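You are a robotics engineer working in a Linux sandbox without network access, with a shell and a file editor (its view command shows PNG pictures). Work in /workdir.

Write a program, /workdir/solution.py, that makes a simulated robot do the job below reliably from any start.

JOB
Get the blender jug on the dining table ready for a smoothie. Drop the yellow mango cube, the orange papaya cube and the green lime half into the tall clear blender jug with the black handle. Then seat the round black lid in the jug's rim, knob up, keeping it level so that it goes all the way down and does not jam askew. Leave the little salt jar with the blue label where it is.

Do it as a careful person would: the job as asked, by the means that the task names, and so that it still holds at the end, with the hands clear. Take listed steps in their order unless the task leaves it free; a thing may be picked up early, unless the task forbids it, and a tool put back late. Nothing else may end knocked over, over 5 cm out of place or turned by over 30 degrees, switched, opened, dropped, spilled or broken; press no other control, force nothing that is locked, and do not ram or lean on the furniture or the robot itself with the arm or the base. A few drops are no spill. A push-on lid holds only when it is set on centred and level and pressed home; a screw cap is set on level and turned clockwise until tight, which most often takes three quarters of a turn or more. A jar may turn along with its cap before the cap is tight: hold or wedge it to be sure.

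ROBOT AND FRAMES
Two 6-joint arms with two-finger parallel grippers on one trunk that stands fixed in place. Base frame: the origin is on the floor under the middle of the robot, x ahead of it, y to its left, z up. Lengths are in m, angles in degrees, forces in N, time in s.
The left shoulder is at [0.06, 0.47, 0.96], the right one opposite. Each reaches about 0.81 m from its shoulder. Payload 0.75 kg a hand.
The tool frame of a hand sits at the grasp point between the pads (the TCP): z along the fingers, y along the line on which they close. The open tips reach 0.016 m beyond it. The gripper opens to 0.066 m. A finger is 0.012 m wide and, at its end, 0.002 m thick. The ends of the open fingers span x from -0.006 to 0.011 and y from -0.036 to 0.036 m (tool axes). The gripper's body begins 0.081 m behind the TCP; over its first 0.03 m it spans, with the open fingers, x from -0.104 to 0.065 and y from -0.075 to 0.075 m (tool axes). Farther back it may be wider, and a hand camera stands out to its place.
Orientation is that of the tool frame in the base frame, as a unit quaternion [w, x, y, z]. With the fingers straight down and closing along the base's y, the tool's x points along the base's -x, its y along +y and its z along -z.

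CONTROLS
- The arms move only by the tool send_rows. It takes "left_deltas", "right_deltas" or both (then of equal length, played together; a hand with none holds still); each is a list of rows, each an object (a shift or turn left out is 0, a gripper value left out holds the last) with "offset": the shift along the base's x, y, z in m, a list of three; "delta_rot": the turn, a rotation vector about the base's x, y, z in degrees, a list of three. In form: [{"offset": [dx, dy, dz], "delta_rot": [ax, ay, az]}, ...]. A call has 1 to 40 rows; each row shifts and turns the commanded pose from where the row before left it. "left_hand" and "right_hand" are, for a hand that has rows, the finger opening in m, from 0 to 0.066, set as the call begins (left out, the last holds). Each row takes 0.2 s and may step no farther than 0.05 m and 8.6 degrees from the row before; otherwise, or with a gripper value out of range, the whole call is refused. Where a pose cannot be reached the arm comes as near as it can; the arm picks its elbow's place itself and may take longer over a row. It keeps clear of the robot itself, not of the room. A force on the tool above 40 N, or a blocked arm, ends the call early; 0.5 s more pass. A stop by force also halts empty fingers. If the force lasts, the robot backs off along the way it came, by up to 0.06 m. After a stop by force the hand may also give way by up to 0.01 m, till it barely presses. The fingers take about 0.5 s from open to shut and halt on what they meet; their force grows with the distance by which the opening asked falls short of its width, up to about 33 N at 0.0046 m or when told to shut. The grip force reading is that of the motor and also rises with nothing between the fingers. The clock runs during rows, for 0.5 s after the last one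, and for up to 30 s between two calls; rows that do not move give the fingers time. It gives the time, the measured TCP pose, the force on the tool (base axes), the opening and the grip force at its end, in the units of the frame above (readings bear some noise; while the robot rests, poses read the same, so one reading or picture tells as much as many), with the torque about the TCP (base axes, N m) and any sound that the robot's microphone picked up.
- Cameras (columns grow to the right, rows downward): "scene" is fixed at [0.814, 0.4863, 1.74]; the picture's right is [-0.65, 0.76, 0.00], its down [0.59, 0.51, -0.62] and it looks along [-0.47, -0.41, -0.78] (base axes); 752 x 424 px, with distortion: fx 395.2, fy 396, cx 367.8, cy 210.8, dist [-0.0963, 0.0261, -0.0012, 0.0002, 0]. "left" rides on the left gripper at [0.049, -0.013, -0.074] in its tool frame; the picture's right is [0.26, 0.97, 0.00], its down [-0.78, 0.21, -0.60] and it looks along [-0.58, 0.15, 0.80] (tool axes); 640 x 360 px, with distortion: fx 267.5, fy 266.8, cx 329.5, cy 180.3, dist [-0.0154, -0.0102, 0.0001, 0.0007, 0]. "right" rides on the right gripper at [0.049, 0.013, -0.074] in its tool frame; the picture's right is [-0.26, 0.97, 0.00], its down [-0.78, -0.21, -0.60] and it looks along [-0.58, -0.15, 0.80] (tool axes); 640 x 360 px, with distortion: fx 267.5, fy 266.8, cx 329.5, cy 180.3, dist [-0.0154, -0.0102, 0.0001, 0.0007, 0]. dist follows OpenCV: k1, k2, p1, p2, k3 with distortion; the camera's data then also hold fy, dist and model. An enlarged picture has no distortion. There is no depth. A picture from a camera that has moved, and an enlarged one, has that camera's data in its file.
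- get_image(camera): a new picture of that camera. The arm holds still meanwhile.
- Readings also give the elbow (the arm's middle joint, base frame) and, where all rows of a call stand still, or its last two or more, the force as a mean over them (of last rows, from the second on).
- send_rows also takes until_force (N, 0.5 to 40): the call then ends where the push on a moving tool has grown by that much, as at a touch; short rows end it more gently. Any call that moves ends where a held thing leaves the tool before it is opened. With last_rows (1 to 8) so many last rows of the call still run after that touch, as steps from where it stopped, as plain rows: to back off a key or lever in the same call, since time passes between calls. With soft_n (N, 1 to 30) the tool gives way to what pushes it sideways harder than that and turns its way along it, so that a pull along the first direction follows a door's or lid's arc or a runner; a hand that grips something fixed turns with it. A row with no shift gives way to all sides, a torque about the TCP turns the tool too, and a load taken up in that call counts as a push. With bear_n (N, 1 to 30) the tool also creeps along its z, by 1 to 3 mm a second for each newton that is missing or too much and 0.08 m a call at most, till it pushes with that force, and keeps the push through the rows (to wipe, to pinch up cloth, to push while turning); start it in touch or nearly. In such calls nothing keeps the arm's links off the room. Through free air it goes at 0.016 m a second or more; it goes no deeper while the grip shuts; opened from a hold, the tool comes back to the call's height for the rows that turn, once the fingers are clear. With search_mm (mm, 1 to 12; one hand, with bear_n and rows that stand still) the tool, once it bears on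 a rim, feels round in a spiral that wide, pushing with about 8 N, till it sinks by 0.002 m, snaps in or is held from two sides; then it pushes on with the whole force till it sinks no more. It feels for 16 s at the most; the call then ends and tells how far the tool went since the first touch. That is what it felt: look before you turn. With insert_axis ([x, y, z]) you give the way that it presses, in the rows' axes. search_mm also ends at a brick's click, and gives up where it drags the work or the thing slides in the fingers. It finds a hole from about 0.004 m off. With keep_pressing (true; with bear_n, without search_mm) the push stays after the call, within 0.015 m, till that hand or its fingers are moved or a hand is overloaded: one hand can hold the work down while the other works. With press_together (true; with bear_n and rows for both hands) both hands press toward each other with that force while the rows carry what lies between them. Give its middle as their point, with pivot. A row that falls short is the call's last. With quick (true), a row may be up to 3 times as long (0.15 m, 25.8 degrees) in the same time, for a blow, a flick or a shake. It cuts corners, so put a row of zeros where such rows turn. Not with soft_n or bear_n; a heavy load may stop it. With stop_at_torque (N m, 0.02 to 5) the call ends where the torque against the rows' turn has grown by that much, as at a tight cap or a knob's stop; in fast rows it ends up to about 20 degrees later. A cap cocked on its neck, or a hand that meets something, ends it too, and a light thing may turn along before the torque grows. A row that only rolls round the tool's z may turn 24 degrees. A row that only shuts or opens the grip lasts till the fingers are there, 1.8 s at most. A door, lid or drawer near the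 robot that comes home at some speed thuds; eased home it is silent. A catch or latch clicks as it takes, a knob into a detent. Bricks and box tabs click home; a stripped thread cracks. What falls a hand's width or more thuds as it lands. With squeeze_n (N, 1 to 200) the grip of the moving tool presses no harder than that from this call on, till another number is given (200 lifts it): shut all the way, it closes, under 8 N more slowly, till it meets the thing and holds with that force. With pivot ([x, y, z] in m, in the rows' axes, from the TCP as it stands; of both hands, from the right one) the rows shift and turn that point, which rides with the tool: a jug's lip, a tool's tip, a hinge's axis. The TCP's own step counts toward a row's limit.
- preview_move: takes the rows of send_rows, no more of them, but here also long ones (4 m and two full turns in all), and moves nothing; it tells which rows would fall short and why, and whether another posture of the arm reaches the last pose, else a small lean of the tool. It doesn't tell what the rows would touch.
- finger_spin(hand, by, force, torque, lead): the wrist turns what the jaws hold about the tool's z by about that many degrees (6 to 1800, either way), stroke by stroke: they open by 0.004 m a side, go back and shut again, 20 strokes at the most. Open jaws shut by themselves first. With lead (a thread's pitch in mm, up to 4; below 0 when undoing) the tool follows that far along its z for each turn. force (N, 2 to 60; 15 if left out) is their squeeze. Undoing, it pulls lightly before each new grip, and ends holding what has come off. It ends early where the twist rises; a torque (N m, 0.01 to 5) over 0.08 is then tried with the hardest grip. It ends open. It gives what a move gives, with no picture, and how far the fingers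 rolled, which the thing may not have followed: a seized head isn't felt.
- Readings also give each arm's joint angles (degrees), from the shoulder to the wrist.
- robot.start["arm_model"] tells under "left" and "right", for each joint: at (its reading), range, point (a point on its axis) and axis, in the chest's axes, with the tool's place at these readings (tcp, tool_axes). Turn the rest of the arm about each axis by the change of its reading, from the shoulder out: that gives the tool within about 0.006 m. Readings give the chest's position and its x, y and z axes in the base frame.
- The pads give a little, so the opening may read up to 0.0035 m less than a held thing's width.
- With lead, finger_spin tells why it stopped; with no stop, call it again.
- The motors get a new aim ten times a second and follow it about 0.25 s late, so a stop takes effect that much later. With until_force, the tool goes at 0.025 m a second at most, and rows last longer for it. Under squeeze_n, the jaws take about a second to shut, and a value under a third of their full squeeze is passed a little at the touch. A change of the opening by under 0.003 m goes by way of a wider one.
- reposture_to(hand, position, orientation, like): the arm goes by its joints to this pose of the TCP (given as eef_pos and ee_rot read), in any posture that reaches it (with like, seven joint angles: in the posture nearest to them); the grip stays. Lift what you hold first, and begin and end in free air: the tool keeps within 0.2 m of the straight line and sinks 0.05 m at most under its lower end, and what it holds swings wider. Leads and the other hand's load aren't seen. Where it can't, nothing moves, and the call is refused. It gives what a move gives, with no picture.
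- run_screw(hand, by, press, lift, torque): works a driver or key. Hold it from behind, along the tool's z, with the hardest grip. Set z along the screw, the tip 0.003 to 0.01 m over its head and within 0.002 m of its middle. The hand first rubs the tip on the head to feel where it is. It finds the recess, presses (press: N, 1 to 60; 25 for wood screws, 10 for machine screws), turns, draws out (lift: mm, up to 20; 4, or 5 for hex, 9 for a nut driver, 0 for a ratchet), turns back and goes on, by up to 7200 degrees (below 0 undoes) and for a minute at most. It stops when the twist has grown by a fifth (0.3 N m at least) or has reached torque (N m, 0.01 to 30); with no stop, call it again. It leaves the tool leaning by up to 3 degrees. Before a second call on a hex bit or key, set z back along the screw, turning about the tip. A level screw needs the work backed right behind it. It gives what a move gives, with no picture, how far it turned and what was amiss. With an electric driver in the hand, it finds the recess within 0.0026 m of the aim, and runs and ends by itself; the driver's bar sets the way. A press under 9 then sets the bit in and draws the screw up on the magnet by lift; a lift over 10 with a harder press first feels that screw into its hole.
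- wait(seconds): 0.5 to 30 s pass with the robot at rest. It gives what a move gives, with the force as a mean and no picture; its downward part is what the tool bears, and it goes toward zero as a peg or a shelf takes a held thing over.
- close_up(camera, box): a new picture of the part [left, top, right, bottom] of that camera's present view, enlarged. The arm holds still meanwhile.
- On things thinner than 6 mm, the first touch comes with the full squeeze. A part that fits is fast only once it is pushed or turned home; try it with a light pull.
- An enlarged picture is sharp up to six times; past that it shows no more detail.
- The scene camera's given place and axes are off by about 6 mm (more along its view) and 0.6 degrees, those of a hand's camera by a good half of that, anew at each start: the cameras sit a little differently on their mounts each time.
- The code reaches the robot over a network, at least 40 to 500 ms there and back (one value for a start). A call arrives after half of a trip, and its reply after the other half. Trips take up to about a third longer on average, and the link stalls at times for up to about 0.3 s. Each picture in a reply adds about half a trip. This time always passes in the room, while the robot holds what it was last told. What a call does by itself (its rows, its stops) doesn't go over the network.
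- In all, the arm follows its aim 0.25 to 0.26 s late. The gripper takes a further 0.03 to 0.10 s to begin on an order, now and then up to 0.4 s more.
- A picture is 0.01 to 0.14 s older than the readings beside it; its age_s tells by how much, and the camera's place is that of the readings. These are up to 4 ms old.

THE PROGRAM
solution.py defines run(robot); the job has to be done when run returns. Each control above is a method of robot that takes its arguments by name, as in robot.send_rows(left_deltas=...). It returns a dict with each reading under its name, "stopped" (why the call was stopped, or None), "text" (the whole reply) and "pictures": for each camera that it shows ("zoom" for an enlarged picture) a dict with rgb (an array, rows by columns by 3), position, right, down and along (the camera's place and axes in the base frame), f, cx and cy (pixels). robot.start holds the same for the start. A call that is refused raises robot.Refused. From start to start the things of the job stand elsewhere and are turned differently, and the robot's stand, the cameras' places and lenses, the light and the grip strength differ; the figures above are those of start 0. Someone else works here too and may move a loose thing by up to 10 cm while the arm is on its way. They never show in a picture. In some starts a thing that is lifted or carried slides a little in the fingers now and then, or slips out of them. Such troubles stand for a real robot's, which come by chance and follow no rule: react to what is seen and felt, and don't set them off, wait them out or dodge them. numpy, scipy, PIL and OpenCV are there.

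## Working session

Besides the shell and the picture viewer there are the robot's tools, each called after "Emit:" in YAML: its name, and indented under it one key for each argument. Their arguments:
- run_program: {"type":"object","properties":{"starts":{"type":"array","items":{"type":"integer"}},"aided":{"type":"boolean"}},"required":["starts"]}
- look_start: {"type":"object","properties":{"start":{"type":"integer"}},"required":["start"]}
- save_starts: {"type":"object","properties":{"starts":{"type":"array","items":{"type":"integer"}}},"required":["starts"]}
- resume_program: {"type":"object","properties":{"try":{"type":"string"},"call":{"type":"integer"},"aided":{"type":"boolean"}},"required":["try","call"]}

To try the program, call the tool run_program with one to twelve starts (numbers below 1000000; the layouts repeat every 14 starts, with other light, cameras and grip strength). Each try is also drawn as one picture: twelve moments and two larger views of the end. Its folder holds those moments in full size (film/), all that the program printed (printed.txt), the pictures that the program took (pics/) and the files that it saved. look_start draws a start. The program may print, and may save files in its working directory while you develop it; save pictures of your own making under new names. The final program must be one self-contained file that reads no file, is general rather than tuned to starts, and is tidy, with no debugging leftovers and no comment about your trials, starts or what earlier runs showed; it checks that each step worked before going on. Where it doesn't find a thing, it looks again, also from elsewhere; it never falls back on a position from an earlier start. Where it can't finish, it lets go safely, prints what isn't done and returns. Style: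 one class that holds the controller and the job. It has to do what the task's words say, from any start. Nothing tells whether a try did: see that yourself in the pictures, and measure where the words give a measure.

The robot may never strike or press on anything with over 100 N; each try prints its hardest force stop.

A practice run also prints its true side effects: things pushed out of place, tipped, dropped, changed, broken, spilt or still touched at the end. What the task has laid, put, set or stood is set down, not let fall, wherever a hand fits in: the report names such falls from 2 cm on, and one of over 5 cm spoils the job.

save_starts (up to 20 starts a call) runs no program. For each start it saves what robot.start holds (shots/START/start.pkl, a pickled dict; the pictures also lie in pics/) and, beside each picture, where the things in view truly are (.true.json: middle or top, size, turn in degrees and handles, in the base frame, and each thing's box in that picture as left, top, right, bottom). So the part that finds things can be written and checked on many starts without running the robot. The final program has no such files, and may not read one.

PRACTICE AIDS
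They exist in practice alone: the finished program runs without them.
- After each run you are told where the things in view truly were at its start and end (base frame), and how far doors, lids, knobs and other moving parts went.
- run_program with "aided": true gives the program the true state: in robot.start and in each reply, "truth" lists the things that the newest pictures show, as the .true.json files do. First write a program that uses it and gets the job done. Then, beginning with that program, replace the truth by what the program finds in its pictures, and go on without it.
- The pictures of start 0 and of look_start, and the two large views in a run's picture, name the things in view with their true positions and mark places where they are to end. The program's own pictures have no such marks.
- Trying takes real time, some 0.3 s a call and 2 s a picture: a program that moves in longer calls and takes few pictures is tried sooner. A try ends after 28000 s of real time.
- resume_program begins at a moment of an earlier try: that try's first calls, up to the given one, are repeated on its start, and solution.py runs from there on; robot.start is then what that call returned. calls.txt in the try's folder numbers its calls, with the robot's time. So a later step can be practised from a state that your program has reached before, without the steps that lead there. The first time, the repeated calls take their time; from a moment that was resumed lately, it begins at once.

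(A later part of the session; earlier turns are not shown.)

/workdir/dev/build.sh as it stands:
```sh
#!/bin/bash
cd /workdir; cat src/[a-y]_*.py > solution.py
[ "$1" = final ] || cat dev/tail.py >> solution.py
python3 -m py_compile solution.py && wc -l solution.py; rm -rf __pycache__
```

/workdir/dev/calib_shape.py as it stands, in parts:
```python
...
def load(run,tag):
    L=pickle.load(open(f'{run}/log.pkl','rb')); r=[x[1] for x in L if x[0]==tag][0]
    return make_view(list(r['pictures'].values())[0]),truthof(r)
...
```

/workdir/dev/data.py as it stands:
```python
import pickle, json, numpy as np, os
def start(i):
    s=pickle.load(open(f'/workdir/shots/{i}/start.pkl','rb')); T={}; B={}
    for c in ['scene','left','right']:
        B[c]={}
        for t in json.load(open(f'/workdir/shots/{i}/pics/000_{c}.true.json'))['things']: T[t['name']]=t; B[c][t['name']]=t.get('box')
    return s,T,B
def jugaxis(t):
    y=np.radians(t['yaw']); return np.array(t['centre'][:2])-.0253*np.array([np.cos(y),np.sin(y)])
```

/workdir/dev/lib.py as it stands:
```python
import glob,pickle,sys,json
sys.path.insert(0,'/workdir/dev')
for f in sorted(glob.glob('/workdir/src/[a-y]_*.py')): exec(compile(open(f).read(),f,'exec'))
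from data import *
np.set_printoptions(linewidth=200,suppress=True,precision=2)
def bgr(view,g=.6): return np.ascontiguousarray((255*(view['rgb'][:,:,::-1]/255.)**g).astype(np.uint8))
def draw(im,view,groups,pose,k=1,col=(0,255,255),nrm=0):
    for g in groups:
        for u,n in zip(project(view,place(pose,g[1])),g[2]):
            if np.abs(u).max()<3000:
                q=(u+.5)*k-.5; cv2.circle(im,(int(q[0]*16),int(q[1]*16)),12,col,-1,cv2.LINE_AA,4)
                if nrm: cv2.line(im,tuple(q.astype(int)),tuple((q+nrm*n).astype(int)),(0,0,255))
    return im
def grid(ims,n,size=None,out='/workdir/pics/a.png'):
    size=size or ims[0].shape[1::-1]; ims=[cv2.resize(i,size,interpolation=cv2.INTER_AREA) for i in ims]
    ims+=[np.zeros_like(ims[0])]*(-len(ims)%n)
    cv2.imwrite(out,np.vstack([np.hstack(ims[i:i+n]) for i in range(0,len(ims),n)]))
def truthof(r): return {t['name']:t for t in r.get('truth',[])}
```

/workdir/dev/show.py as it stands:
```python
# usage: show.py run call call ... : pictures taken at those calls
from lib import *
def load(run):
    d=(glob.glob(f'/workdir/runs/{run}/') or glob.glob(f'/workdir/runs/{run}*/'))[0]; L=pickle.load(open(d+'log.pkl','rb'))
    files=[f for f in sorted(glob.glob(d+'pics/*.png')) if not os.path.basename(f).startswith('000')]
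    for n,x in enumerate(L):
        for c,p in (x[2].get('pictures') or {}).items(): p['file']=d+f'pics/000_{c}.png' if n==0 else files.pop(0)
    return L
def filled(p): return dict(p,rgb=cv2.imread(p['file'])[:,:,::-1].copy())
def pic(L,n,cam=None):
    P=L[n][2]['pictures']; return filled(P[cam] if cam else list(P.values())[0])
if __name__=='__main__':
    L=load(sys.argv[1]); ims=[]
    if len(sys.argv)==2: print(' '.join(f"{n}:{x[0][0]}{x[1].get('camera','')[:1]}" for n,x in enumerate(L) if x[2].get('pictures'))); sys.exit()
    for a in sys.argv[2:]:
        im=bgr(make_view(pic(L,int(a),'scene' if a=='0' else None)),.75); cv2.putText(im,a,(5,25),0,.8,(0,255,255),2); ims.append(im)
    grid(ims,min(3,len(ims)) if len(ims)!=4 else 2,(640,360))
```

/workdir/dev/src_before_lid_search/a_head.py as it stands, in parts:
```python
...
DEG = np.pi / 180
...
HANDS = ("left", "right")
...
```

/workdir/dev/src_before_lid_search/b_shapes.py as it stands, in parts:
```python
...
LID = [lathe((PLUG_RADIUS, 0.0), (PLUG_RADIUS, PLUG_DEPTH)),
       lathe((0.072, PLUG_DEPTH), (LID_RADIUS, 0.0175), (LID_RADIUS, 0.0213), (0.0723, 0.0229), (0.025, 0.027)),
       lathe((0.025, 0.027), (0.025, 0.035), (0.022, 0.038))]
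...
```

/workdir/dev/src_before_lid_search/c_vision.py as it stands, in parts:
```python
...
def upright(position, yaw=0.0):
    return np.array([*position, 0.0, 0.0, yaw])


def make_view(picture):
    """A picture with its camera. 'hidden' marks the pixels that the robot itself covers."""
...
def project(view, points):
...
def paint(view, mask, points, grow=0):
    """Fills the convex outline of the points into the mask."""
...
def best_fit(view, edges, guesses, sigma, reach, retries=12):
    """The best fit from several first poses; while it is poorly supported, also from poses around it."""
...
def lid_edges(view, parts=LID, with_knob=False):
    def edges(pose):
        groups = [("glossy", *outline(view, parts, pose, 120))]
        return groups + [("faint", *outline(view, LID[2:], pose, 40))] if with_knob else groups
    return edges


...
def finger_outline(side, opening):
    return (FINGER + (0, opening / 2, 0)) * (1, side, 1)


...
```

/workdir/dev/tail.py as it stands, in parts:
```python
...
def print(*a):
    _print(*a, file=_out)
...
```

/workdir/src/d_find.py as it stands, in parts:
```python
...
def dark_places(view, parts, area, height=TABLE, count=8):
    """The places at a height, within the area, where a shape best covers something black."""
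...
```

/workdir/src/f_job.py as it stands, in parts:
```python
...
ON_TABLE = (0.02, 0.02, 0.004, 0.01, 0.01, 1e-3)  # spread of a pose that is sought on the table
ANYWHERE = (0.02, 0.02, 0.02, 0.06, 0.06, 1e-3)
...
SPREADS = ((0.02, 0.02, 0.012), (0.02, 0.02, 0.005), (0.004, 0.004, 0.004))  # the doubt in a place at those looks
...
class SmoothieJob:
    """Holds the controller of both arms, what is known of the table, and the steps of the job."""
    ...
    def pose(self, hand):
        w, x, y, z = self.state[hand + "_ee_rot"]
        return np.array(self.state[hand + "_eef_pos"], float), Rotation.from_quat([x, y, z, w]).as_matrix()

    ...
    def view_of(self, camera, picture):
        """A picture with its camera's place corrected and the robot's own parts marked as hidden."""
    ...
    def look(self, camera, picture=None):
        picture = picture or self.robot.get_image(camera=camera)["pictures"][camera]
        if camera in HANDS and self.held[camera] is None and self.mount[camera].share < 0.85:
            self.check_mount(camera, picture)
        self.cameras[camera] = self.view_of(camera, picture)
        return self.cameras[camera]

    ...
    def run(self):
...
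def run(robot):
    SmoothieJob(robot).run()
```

View /workdir/runs/041_start240/film.png

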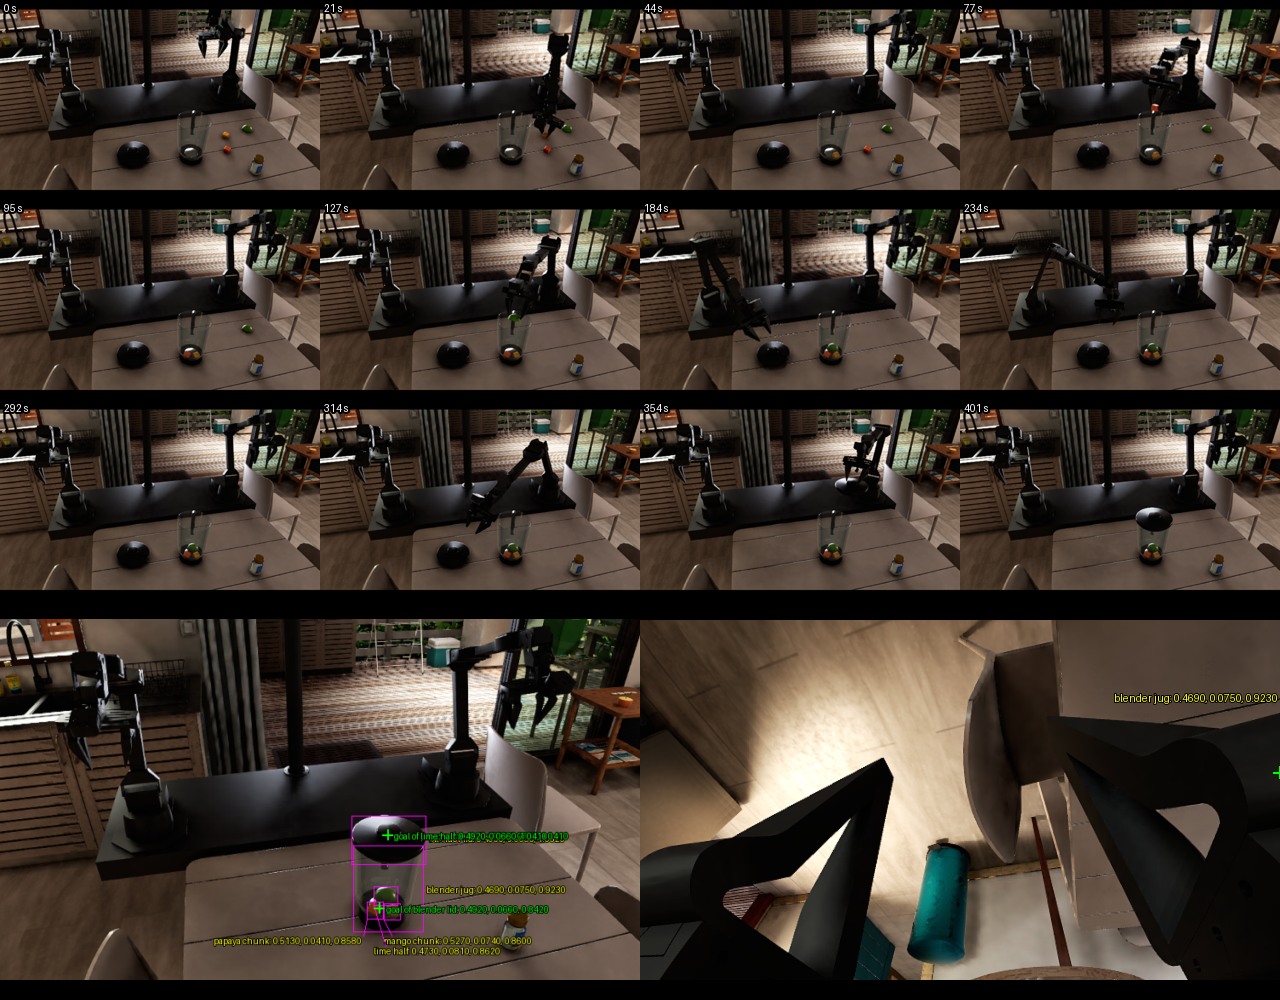

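```bash
cd /workdir && python3 - <<'EOF'
import cv2,glob,numpy as np,os
def sheet(run,cam,lo,hi,out,n=4):
    fs=[f for f in sorted(glob.glob(f'runs/{run}/pics/*_{cam}.png')) if lo<=int(os.path.basename(f)[:3])<=hi]
    ims=[]
    for f in fs:
        im=cv2.imread(f); im=(255*(im/255.)**.7).astype(np.uint8); im=cv2.resize(im,(480,270),interpolation=cv2.INTER_AREA); cv2.putText(im,run[9:]+' '+os.path.basename(f)[:3],(5,262),0,.6,(0,255,255),2); ims.append(im)
    ims+=[np.zeros_like(ims[0])]*(-len(ims)%n)
    cv2.imwrite(out,np.vstack([np.hstack(ims[i:i+n]) for i in range(0,len(ims),n)])); print(run,[os.path.basename(f) for f in fs])
sheet('041_start240','right',1,999,'pics/a.png')
sheet('041_start242','right',1,999,'pics/b.png')
EOF
sed -n 60,125p runs/041_start240/calls.txt | tr '\n' ';'; echo; sed -n 75,125p runs/041_start242/calls.txt | tr '\n' ';'; ls runs/041_start240/pics/*.png | sed 's/.*\///' | tr '\n' ' '
```

```text
041_start240 ['093_right.png', '096_right.png', '101_right.png', '106_right.png', '111_right.png', '115_right.png', '119_right.png', '125_right.png', '153_right.png']
041_start242 ['097_right.png', '102_right.png', '107_right.png', '110_right.png', '114_right.png', '116_right.png', '128_right.png', '134_right.png', '136_right.png', '138_right.png']
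60 114.0 s send_rows;61 120.0 s send_rows;62 121.1 s send_rows;63 121.4 s get_image;64 126.6 s send_rows;65 126.8 s get_image;66 130.3 s send_rows;67 132.0 s send_rows;68 136.5 s send_rows;69 136.7 s get_image;70 138.5 s get_image;71 140.2 s get_image;72 146.5 s send_rows;73 146.7 s get_image;74 151.0 s send_rows;75 156.7 s send_rows;76 157.0 s get_image;77 158.7 s get_image;78 170.7 s send_rows;79 170.9 s get_image;80 183.8 s send_rows;81 185.7 s send_rows;82 185.9 s get_image;83 187.6 s get_image;84 198.7 s send_rows;85 199.8 s send_rows;86 201.0 s send_rows;87 201.2 s get_image;88 213.5 s send_rows;89 220.4 s send_rows;90 220.6 s get_image;91 222.2 s get_image;92 233.8 s send_rows;93 234.1 s get_image;94 235.7 s get_image;95 248.6 s send_rows;96 249.8 s send_rows;97 250.0 s get_image;98 262.4 s send_rows;99 272.0 s send_rows;100 273.7 s send_rows;101 273.9 s get_image;102 275.5 s get_image;103 292.0 s send_rows;104 292.2 s get_image;105 293.7 s get_image;106 299.2 s send_rows;107 299.4 s get_image;108 304.5 s send_rows;109 312.6 s send_rows;110 313.7 s send_rows;111 313.9 s get_image;112 315.6 s get_image;113 318.5 s send_rows;114 319.7 s send_rows;115 319.9 s get_image;116 334.7 s send_rows;117 335.8 s send_rows;118 336.1 s get_image;119 343.2 s send_rows;120 345.8 s send_rows;121 352.7 s send_rows;122 353.8 s send_rows;123 354.0 s get_image;124 359.3 s send_rows;125 360.5 s wait;
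75 113.6 s send_rows;76 115.4 s send_rows;77 120.1 s send_rows;78 120.2 s get_image;79 120.7 s get_image;80 126.4 s send_rows;81 126.5 s get_image;82 126.8 s get_image;83 134.2 s send_rows;84 135.2 s send_rows;85 136.2 s send_rows;86 136.3 s get_image;87 149.9 s send_rows;88 156.1 s send_rows;89 156.2 s get_image;90 157.2 s get_image;91 159.3 s send_rows;92 159.4 s get_image;93 160.1 s get_image;94 162.5 s send_rows;95 163.5 s send_rows;96 164.6 s send_rows;97 164.7 s get_image;98 166.7 s send_rows;99 166.8 s get_image;100 168.1 s send_rows;101 170.5 s send_rows;102 171.6 s send_rows;103 173.7 s wait;104 175.1 s send_rows;105 180.2 s send_rows;106 180.3 s get_image;107 185.8 s send_rows;108 185.9 s get_image;109 186.2 s get_image;110 189.8 s send_rows;111 191.7 s reposture_to;112 196.9 s send_rows;113 197.9 s send_rows;114 198.0 s get_image;115 199.2 s send_rows;116 199.3 s get_image;117 202.7 s send_rows;118 202.8 s get_image;119 209.3 s send_rows;120 212.2 s send_rows;121 215.5 s send_rows;122 215.6 s get_image;123 220.5 s send_rows;124 221.6 s wait;125 221.7 s get_image;000_left.png 000_right.png 000_scene.png 001_zoom.png 002_scene.png 003_scene.png 004_scene.png 006_scene.png 007_left.png 009_left.png 012_left.png 019_scene.png 021_scene.png 026_scene.png 027_scene.png 030_scene.png 031_left.png 036_left.png 043_left.png 049_scene.png 052_scene.png 057_scene.png 058_scene.png 060_scene.png 061_left.png 064_left.png 068_left.png 070_left.png 077_scene.png 079_scene.png 084_scene.png 085_scene.png 086_scene.png 088_left.png 092_scene.png 093_right.png 096_right.png 100_scene.png 101_right.png 106_right.png 110_scene.png 111_right.png 114_scene.png 115_right.png 119_right.png 124_scene.png 125_right.png 128_scene.png 129_scene.png 131_left.png 136_scene.png 137_left.png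 140_left.png 144_left.png 150_scene.png 153_right.png 154_zoom.png 155_zoom.png 161_zoom.png 162_zoom.png 168_zoom.png 169_zoom.png 171_zoom.png 172_zoom.png 174_zoom.png 175_zoom.png 181_zoom.png 182_zoom.png 
```

View /workdir/pics/a.png

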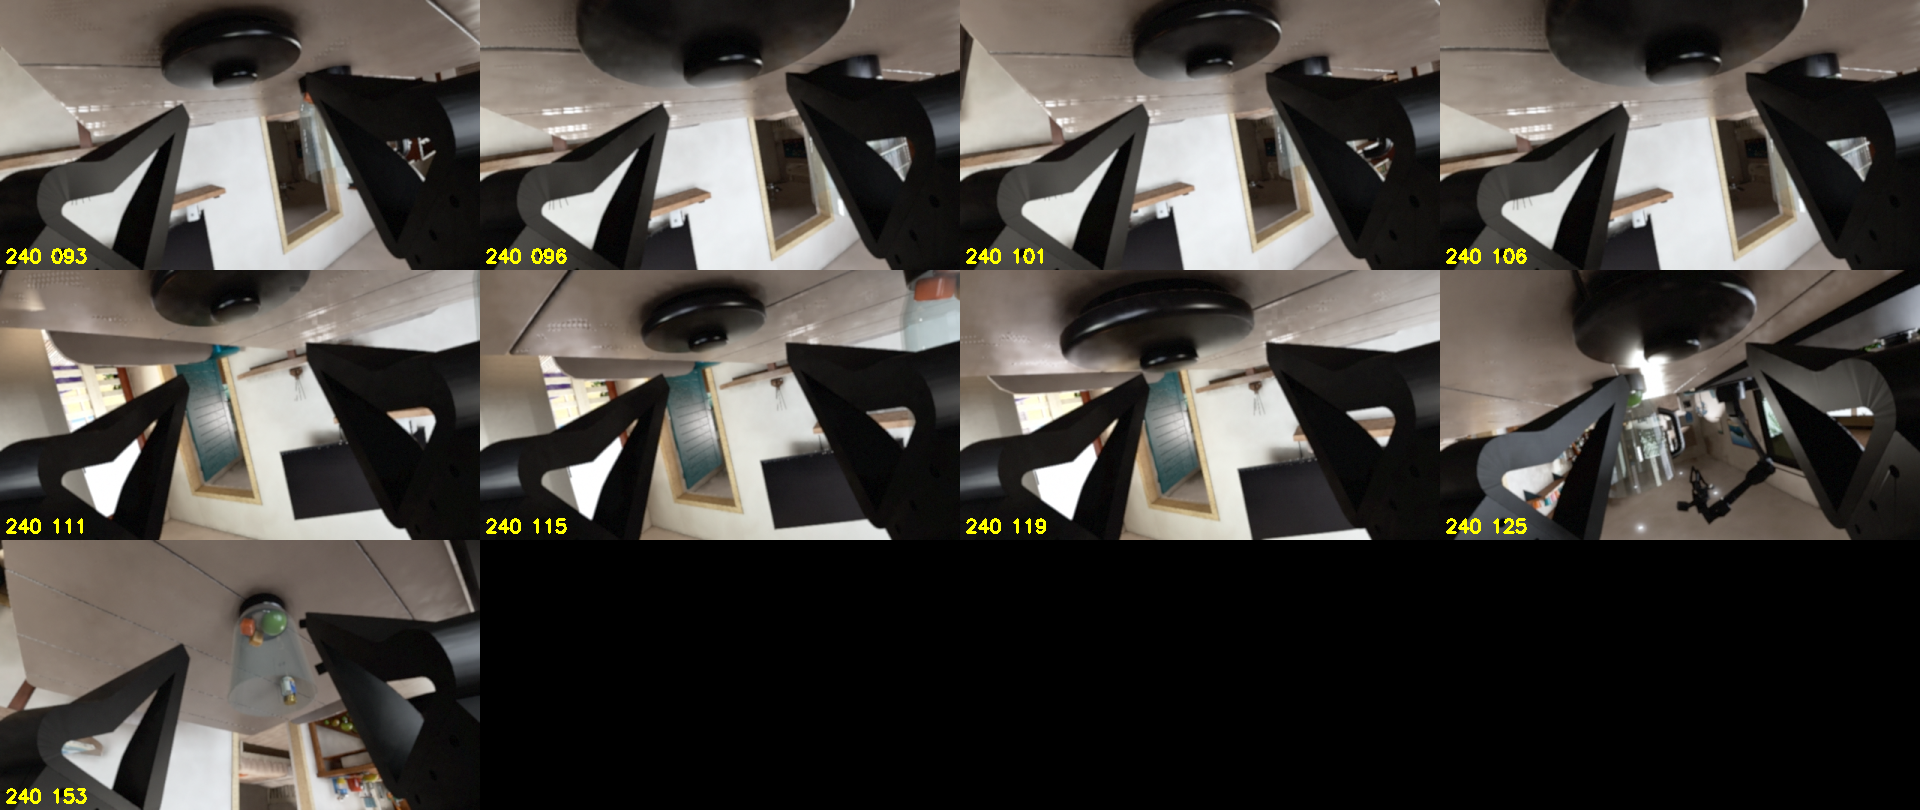

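View /workdir/pics/b.png

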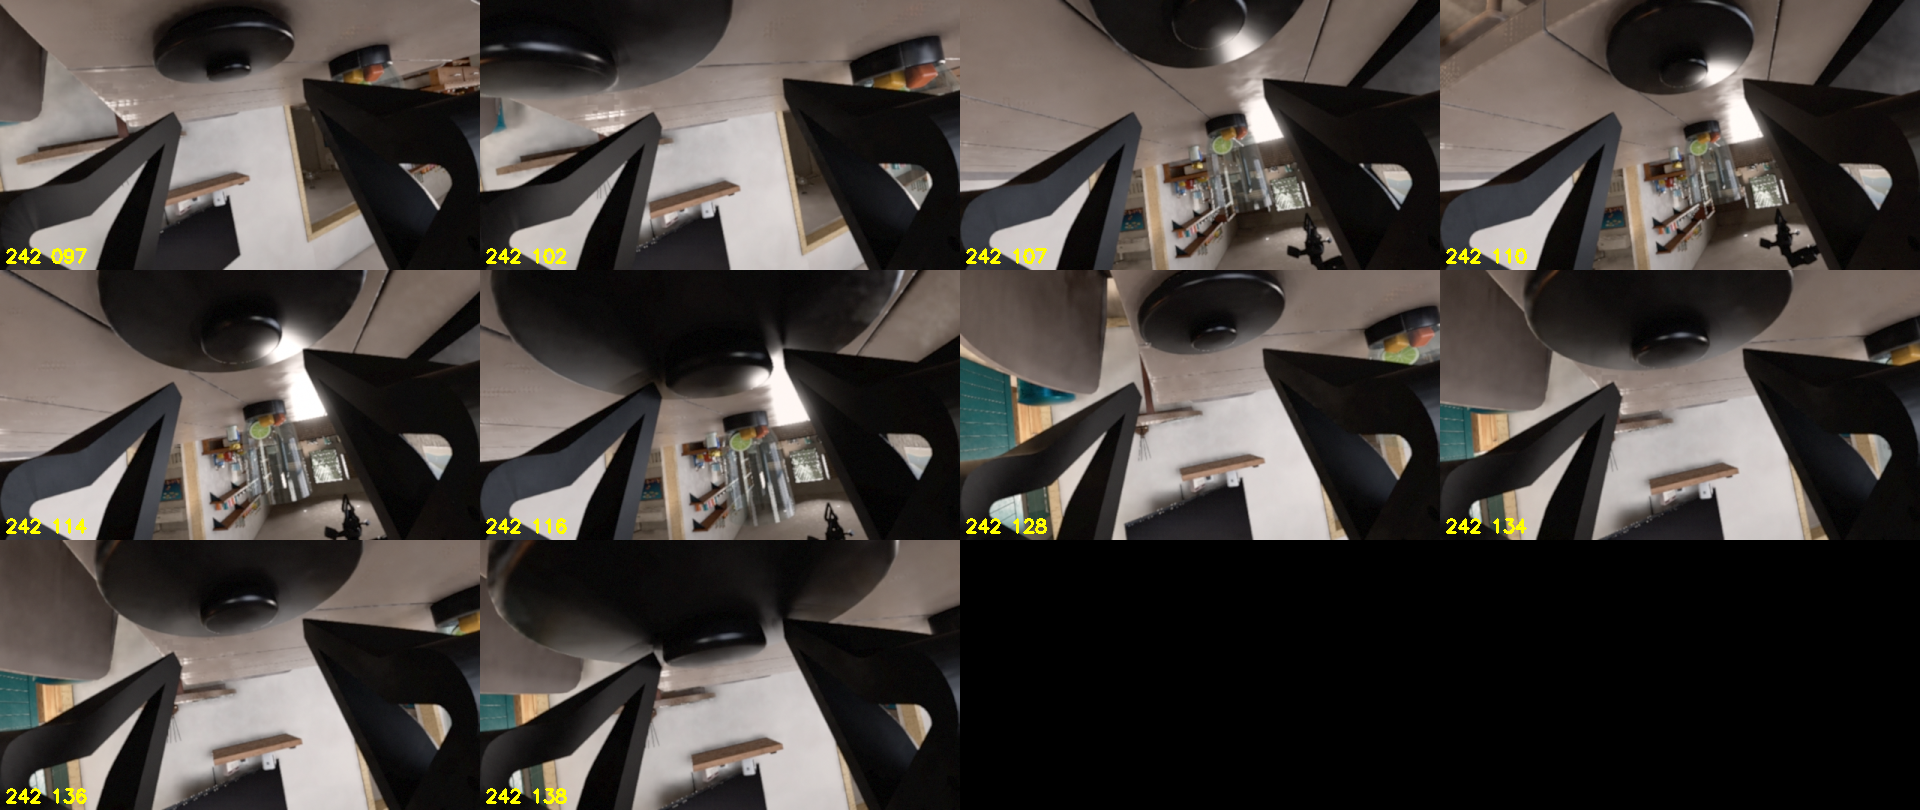

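```bash
cd /workdir/dev && cat > t_240.py <<'EOF'
from lib import *
import time
RIGHT_AXES=np.array([[-0.26,0.97,0.0],[-0.78,-0.21,-0.60],[-0.58,-0.15,0.80]]).T
LEFT_AXES=np.array([[0.26,0.97,0.0],[-0.78,0.21,-0.60],[-0.58,0.15,0.80]]).T
def rawpic(run,name):
    f=f'/workdir/runs/{run}/pics/{name}'; p=json.load(open(f+'.json')); p['rgb']=cv2.imread(f+'.png')[:,:,::-1].copy(); return p
def rawview(run,name):
    v=make_view(rawpic(run,name)); right='right' in name
    u,_,w=np.linalg.svd(RIGHT_AXES if right else LEFT_AXES); axes=v['axes']@(u@w).T; pos=v['origin']-axes@(0.049,0.013 if right else -.013,-0.074)
    for side in (1,-1):
        c=finger_outline(side,.066); root=[c[k]+(c[k]-c[t])*m for k,t in ((0,1),(4,3)) for m in (.3,.7,1)]
        paint(v,v['hidden'],pos+np.vstack([c,root])@axes.T,v['f'][0]/70)
    return v,pos,axes
if __name__=='__main__':
    ims=[]; last=upright((.43,-.185,.82))
    for k,name in enumerate(('093','096','101','106','111','115','119','125')):
        v,pos,axes=rawview('041_start240',name+'_right'); e=lid_edges(v,with_knob=True); sp=SPREADS[name in ('096','106','119')]; sigma=(*sp,.06,.06,1e-3)
        fit=best_fit(v,e,[last],sigma,.012,retries=120); again=best_fit(v,e,[fit.pose],sigma,.02,retries=80)
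        el=best_fit(v,e,[np.r_[s,last[3:]] for s in dark_places(v,LID,[last[:2]-.12,last[:2]+.12],last[2])],sigma,.012,retries=60)
        print(name,pos*1e3,*['| %s %.2f/%.0f'%(np.round(f.pose[:3]*1e3),f.share,f.score) for f in (fit,again,el)])
        if k==0: last=fit.pose
        im=bgr(v,.7); draw(im,v,e(again.pose),again.pose,col=(0,0,255)); ims.append(draw(im,v,e(fit.pose),fit.pose))
    grid(ims,3)
EOF
python3 t_240.py
```

```text
093 [ 328.68 -256.57  911.57] | [ 442. -190.  817.] 0.68/47 | [ 446. -188.  818.] 0.62/51 | [ 442. -191.  817.] 0.67/45
096 [ 410.9  -212.65  889.21] | [ 440. -190.  820.] 0.81/47 | [ 440. -190.  820.] 0.80/46 | [ 440. -190.  820.] 0.79/44
101 [ 344.04 -260.92  917.  ] | [ 444. -190.  820.] 0.62/30 | [ 444. -190.  820.] 0.62/30 | [ 472. -145.  807.] 0.53/28
106 [ 406.62 -215.79  892.54] | [ 442. -190.  819.] 0.78/43 | [ 441. -190.  819.] 0.79/43 | [ 440. -190.  820.] 0.78/41
111 [ 330.84 -144.67  918.69] | [ 423. -192.  801.] 0.73/34 | [ 425. -195.  800.] 0.71/33 | [ 421. -191.  802.] 0.72/32
115 [ 302.98 -104.75  905.52] | [ 426. -197.  797.] 0.75/65 | [ 427. -198.  796.] 0.71/59 | [ 425. -196.  797.] 0.73/61
119 [ 374.69 -132.6   874.23] | [ 427. -188.  824.] 0.49/24 | [ 421. -187.  826.] 0.52/26 | [ 658. -299.  814.] 0.59/47
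125 [ 452.19 -261.73  900.21] | [ 441. -175.  822.] 0.68/42 | [ 441. -175.  822.] 0.68/44 | [ 399. -129.  806.] 0.46/16
```

```bash
cd /workdir && dev/build.sh
```

```text
1591 solution.py
```

Emit:
run_program:
  starts: [240]

```text
start 240: the program ran to its end; ended at 325 s after 153 calls; force stops 0; side effects: none; picture: runs/043_start240/film.png
truly, at the start (base frame, m): mango chunk middle [0.402, 0.282, 0.831], turned 124.0 degrees; blender jug middle [0.469, 0.075, 0.923], turned 159.0 degrees; papaya chunk middle [0.498, 0.241, 0.831], turned -53.0 degrees; lime half middle [0.376, 0.42, 0.833], turned 57.0 degrees; blender lid middle [0.43, -0.185, 0.839], turned 106.0 degrees
truly, at the end (base frame, m): mango chunk middle [0.509, 0.038, 0.858], turned 123.0 degrees; blender jug middle [0.469, 0.075, 0.923], turned 159.0 degrees; papaya chunk middle [0.465, 0.079, 0.86], turned -172.0 degrees; lime half middle [0.52, 0.071, 0.868], turned 151.0 degrees; blender lid middle [0.492, 0.066, 1.032], turned -175.0 degrees
   !! call 60 STOPPED stopped in row 10 (left hand): the held thing left the tool; the commanded pose is now the measured one
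[ 60 t113.6] move l ok=False calls 1 at (414.9 389.6 1037.9) err (-76.4 324.5 -62.1)
[ 99 t191.8] look_closely r lid NOT SEEN 0.52 115
[ 99 t191.8] take lid FAILED
The lid is seated.
pictures 64 calls 153 time 325.3
```

```bash
cd /workdir && dev/build.sh final && cmp solution.py dev/final_041.py && echo "clean build in place" && sed -n '/call 60/,$p' runs/043_start240/trace.txt | cut -c1-175
```

```text
1494 solution.py
clean build in place
   !! call 60 STOPPED stopped in row 10 (left hand): the held thing left the tool; the commanded pose is now the measured one
[ 60 t113.6] move l ok=False calls 1 at (414.9 389.6 1037.9) err (-76.4 324.5 -62.1)
[ 63 t119.0] release l at (412.5 390.9 1038.0) tilt 3 jug est (491.3 65.1 820.0) shift (-7.5 -2.5 -9.2)
[ 65 t121.2] survey  LOST {'lid'}
[ 67 t125.3] survey  LOST {'lid'}
[ 68 t125.3] look_closely l lime tilt 1 in tool (-33.7 -3.8 123.9) vs true (378.0 414.2 816.0) lean/yaw (0.0 0.1 -0.0) share 0.91
[ 72 t131.3] look_closely l lime tilt 0 in tool (0.2 3.2 36.9) vs true (377.9 416.6 819.4) lean/yaw (0.0 0.1 -0.0) share 0.88
[ 74 t134.1] look_closely l lime tilt 0 in tool (0.3 0.7 -1.2) vs true (378.1 417.5 820.4) lean/yaw (-0.0 0.1 0.0) share 0.85
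[ 76 t138.9] grip lime -> True width 0.0492
[ 79 t146.0] survey  LOST {'lid'}
[ 79 t146.0] rim_from_fruit correction (-9.0 6.1 -0.0) tool-rim (13.8 -7.0 73.6)
[ 83 t154.2] move l ok=True calls 4 at (482.0 69.9 1041.7) err (0.1 -1.8 -3.3)
[ 84 t154.2] survey  LOST {'lid'}
[ 84 t154.2] rim_from_fruit correction (-10.5 6.2 -0.0) tool-rim (1.2 -1.9 16.7)
   .. call 85 heard thud 
[ 85 t157.1] release l at (482.4 70.6 1039.4) tilt 30 jug est (491.2 65.6 820.0) shift (-7.4 -2.1 -9.2)
[ 88 t163.4] survey  LOST {'lid'}
[ 89 t163.4] survey  LOST {'lid'}
[ 90 t163.4] survey  LOST {'lid'}
[ 93 t176.6] find lid -> True calls 4 in_jug {'papaya', 'lime', 'mango'}
[ 95 t182.2] survey  LOST {'lid'}
[ 96 t182.2] look_closely r lid tilt 55 in tool (-36.4 -19.5 133.4) vs true (447.9 -187.9 821.6) lean/yaw (-1.9 12.2 -0.0) share 0.61
[ 98 t191.8] survey  LOST {'lid'}
[ 99 t191.8] look_closely r lid NOT SEEN 0.52 115
[ 99 t191.8] take lid FAILED
[101 t210.0] survey  LOST {'lid'}
[102 t210.0] survey  LOST {'lid'}
[105 t222.2] find lid -> True calls 4 in_jug {'papaya', 'lime', 'mango'}
[107 t229.1] survey  LOST {'lid'}
[108 t229.1] look_closely r lid tilt 55 in tool (-16.0 -8.1 120.7) vs true (421.9 -193.6 804.3) lean/yaw (1.2 2.0 0.0) share 0.65
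[110 t243.5] look_closely r lid tilt 55 in tool (-2.4 -1.3 39.4) vs true (423.3 -195.4 807.0) lean/yaw (-0.2 2.4 0.0) share 0.63
[115 t261.6] move r ok=True calls 5 at (418.5 -191.9 853.4) err (0.8 0.3 2.2)
[116 t261.6] look_closely r lid tilt 55 in tool (0.8 -0.9 0.2) vs true (423.5 -195.7 808.4) lean/yaw (-1.0 3.3 0.0) share 0.62
[118 t268.4] grip lid -> True width 0.0496
[125 t281.6] post_watcher left (485.9 68.0 817.3) (-0.1 1.6) scene (491.5 66.6 820.1) (0.4 -0.4) 0.92/225 0.89/218
[129 t290.8] measure_lid (-1.9 -0.5 45.3)(-4.7 0.7) | l (-1.6 -1.1 45.3)(-5.2 0.3) 0.95/107 0.76/148 | s (1.0 -1.6 47.4)(-4.5 1.0) 0.94/91 0.86/159
[133 t295.2] measure_lid (-0.2 -0.3 44.7)(-0.2 0.1) | l (-0.2 -0.6 44.8)(-0.6 -0.3) 0.95/109 0.76/148 | s (1.6 -1.0 46.0)(0.0 0.6) 0.94/89 0.85/158
[140 t302.8] measure_lid (-1.3 0.3 18.0)(-0.2 0.0) | l (-0.8 -0.5 17.7)(-0.6 -0.6) 0.94/98 0.73/128 | s (-1.0 0.2 18.3)(-0.0 0.7) 0.86/82 0.84/137
[143 t306.6] measure_lid (-0.4 -0.6 -1.0)(-0.3 0.5) | l (0.6 -1.2 -1.6)(-0.8 -0.3) 0.94/98 0.67/93 | s (-3.4 0.2 -2.7)(-0.1 2.0) 0.92/84 0.84/114
[146 t309.2] measure_lid (-0.1 0.3 -1.1)(-0.4 0.5) | l (1.2 -0.4 -1.8)(-0.7 -0.3) 0.93/98 0.67/92 | s (-3.9 1.8 -3.7)(0.1 1.8) 0.92/86 0.84/114
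[147 t311.5] press_lid_home -> True
[148 t312.9] release r at (491.4 55.5 1059.6) tilt 61 jug est (498.4 63.9 821.8) shift (-7.4 -2.1 -9.2)
[152 t320.5] measure_lid (-0.4 -0.1 -1.1)(-0.2 0.5) | l (0.7 -0.9 -1.8)(-0.6 -0.4) 0.92/122 0.67/93 | s (-2.6 0.7 -2.7)(0.1 1.4) 0.95/124 0.84/114
The lid is seated.
pictures 64 calls 153 time 325.3
```

```bash
cd /workdir && head -12 runs/043_start240/trace.txt | cut -c1-200; grep -c "LOST {'lid'}" runs/0[234]*/trace.txt | grep -v ":0" | tr '\n' ' '; cd dev && cat > t_240b.py <<'EOF'
from show import *
class R: pass
def job_at(L,n):
    r=R(); r.start=L[0][2]; j=SmoothieJob(r)
    for h in HANDS: j.look(h, pic(L,0,h))
    j.state=next(x[2] for x in L[n::-1] if 'left_ee_rot' in x[2]); return j
if __name__=='__main__':
    L=load('043_start240'); ims=[]
    for n in (0,65,89):
        j=job_at(L,n); print({h:(j.mount[h].pose[:3]*1e3,round(j.mount[h].share,2)) for h in HANDS}); j.scene_shift=np.array([-7.5,-2.5,-9.2])*1e-3*(n>0)
        v=j.view_of('scene',pic(L,n,'scene')); e=lid_edges(v)
        for sig in (ON_TABLE,ANYWHERE):
            f=best_fit(v,e,[upright((.43,-.185,.82))],sig,.012); print(n,f.pose[:3]*1e3,f.pose[3:5]/DEG,'%.2f %d %.1f'%(f.share,f.found,f.score))
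            c=project(v,f.pose[:3]).astype(int); k=6
            im=cv2.resize(bgr(v,.6),None,fx=k,fy=k,interpolation=cv2.INTER_CUBIC); draw(im,v,e(f.pose),f.pose,k)
            ims.append(im[(c[1]-45)*k:(c[1]+35)*k,(c[0]-55)*k:(c[0]+55)*k])
    grid(ims,3)
EOF
python3 t_240b.py
```

```text
[  2 t  0.0] survey lime(382.6 423.0 820.0) mango(404.3 286.5 820.0) jug(498.6 67.7 820.0) papaya(502.2 244.1 820.0) salt(645.7 299.8 820.0) shift (0.0 0.0 -9.2) h2
[  7 t  7.8] look_closely l mango tilt 0 in tool (-17.3 -5.5 120.6) vs true (397.8 282.0 820.5) lean/yaw (0.1 -0.0 126.2) share 0.89
[  9 t 13.2] look_closely l mango tilt 1 in tool (-0.9 4.6 41.7) vs true (399.8 283.5 820.2) lean/yaw (-0.4 0.2 126.2) share 0.91
[ 11 t 16.0] look_closely l mango tilt 0 in tool (-0.9 0.9 0.2) vs true (401.1 284.3 819.8) lean/yaw (-0.5 0.4 125.5) share 0.89
[ 13 t 22.0] grip mango -> True width 0.0245
[ 16 t 27.9] rim_from_fruit correction (-7.2 6.5 -0.0) tool-rim (6.1 -8.3 70.8)
[ 18 t 32.2] rim_from_fruit correction (-8.3 6.8 -0.0) tool-rim (-1.6 -2.3 20.9)
   .. call 19 heard thud 
[ 19 t 35.2] release l at (484.3 70.9 1045.0) tilt 30 jug est (494.6 66.0 820.0) shift (-3.5 -1.9 -9.2)
[ 26 t 48.2] look_closely l papaya tilt 20 in tool (-24.5 2.8 120.0) vs true (497.6 244.4 814.6) lean/yaw (-0.0 0.1 128.5) share 0.89
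[ 29 t 54.9] look_closely l papaya tilt 14 in tool (-5.6 -2.0 36.3) vs true (498.3 241.8 818.5) lean/yaw (-0.3 0.3 127.7) share 0.88
[ 31 t 56.7] look_closely l papaya tilt 15 in tool (-1.6 -0.5 40.7) vs true (497.6 242.1 818.8) lean/yaw (-0.3 0.3 127.6) share 0.85
runs/022_start27/trace.txt:2 runs/040_start217/trace.txt:11 runs/043_start240/trace.txt:16 {'left': (array([ 4.65, -0.67, -4.28]), np.float64(0.83)), 'right': (array([ 1.07, -0.62,  7.34]), np.float64(0.76))}
0 [ 425.15 -180.58  820.21] [0.07 0.05] 0.62 78 33.4
0 [ 429.44 -179.95  816.46] [1.09 5.85] 0.75 94 58.9
{'left': (array([ 4.65, -0.67, -4.28]), np.float64(0.83)), 'right': (array([ 1.07, -0.62,  7.34]), np.float64(0.76))}
65 [ 428.99 -183.41  818.44] [-0.02 -0.02] 0.54 69 22.6
65 [ 436.1  -181.27  822.01] [2.79 5.72] 0.73 91 53.2
{'left': (array([ 4.65, -0.67, -4.28]), np.float64(0.83)), 'right': (array([ 1.07, -0.62,  7.34]), np.float64(0.76))}
89 [ 426.76 -183.04  819.86] [0.08 0.05] 0.56 70 23.3
89 [ 438.95 -180.87  824.63] [1.85 5.6 ] 0.70 87 46.9
```

View /workdir/pics/a.png

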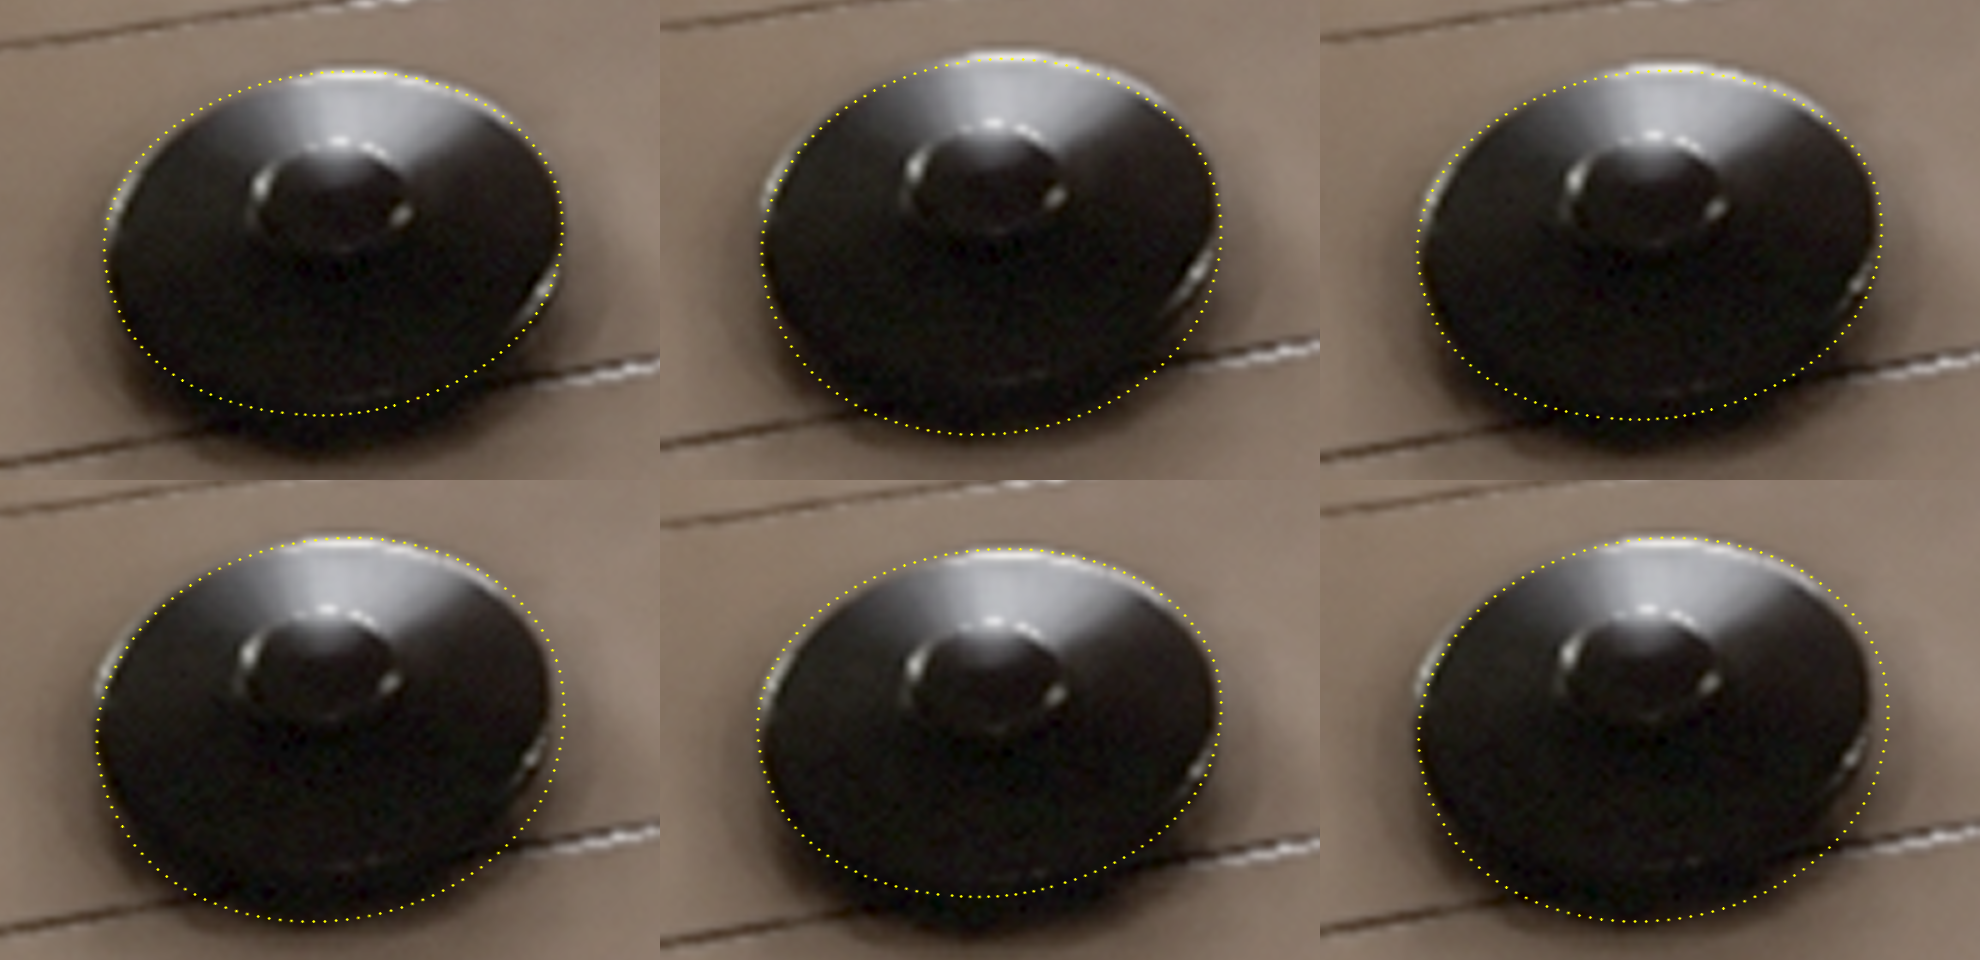

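```bash
cd /workdir && grep -n "lid" runs/040_start217/trace.txt | cut -c1-190 | head -24; cat dev/data.py; ls shots | wc -l; ls shots | tr '\n' ' '
```

```text
6:[ 19 t 35.8] survey  LOST {'lid'}
11:[ 25 t 51.5] survey  LOST {'lid'}
12:[ 26 t 51.5] survey  LOST {'lid'}
13:[ 29 t 61.0] survey  LOST {'lid'}
18:[ 38 t 81.7] survey  LOST {'lid'}
23:[ 44 t 97.3] survey  LOST {'lid'}
24:[ 45 t 97.3] survey  LOST {'lid'}
27:[ 53 t114.9] survey  LOST {'lid'}
33:[ 65 t139.8] survey  LOST {'lid'}
37:[ 69 t151.3] survey  LOST {'lid'}
38:[ 72 t160.7] survey  LOST {'lid'}
39:[ 73 t160.7] look_closely r lid tilt 57 in tool (-14.2 -5.7 117.7) vs true (411.2 -217.2 813.9) lean/yaw (-0.8 0.3 0.0) share 0.68
40:[ 75 t175.0] look_closely r lid tilt 57 in tool (-6.2 -0.7 40.6) vs true (414.2 -215.2 816.9) lean/yaw (-1.3 1.1 0.0) share 0.62
41:[ 78 t186.9] look_closely r lid tilt 57 in tool (3.0 -0.3 35.8) vs true (409.7 -217.0 817.0) lean/yaw (-0.9 -0.1 0.0) share 0.75
42:[ 80 t198.5] look_closely r lid tilt 57 in tool (-1.9 0.1 39.8) vs true (409.9 -217.1 817.0) lean/yaw (-1.0 -0.3 0.0) share 0.73
43:[ 83 t213.8] look_closely r lid tilt 57 in tool (-0.1 -0.0 0.1) vs true (410.8 -216.5 817.3) lean/yaw (-1.4 1.3 0.0) share 0.69
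44:[ 85 t223.7] grip lid -> True width 0.0499
46:[ 96 t244.5] measure_lid (0.7 10.2 46.0)(0.3 0.2) | l (2.5 9.8 45.6)(-0.0 -0.2) 0.90/95 0.80/154 | s (1.7 1.8 53.3)(-0.5 1.3) 0.91/81 0.76/136
47:[100 t250.3] measure_lid (-0.5 -0.4 20.2)(-0.1 -0.1) | l (0.4 -0.4 20.1)(-0.6 -0.4) 0.90/95 0.79/140 | s (-0.3 -5.1 24.4)(-0.5 0.7) 0.93/81 0.76/116
48:[103 t255.4] measure_lid (0.8 -0.7 0.5)(0.1 -0.5) | l (2.3 -0.9 0.1)(-0.5 -0.8) 0.91/95 0.76/106 | s (0.9 -5.5 4.8)(-0.3 0.5) 0.93/79 0.74/94
49:[106 t258.5] measure_lid (0.8 -0.6 -1.2)(0.0 -0.1) | l (2.5 -1.1 -1.9)(-0.4 -0.4) 0.92/96 0.75/104 | s (0.9 -5.6 3.3)(-0.4 0.8) 0.93/79 0.75/95
50:[107 t261.7] press_lid_home -> True
52:[112 t270.9] measure_lid (0.9 -0.6 -1.4)(0.0 -0.3) | l (2.8 -1.2 -2.3)(-0.4 -0.5) 0.93/123 0.75/104 | s (0.7 -2.1 -0.4)(0.2 -0.1) 0.90/112 0.72/92
53:The lid is seated.
import pickle, json, numpy as np, os
def start(i):
    s=pickle.load(open(f'/workdir/shots/{i}/start.pkl','rb')); T={}; B={}
    for c in ['scene','left','right']:
        B[c]={}
        for t in json.load(open(f'/workdir/shots/{i}/pics/000_{c}.true.json'))['things']: T[t['name']]=t; B[c][t['name']]=t.get('box')
    return s,T,B
def jugaxis(t):
    y=np.radians(t['yaw']); return np.array(t['centre'][:2])-.0253*np.array([np.cos(y),np.sin(y)])
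82
0 1 10 101 107 11 12 13 14 15 16 17 18 19 2 20 21 22 23 24 25 26 27 28 29 3 30 31 32 33 34 35 36 37 38 39 4 40 41 42 43 44 45 46 47 48 49 5 50 51 52 53 54 55 56 57 58 59 6 60 61 62 63 64 65 66 67 68 69 7 70 71 72 73 74 75 76 77 78 79 8 9 
```

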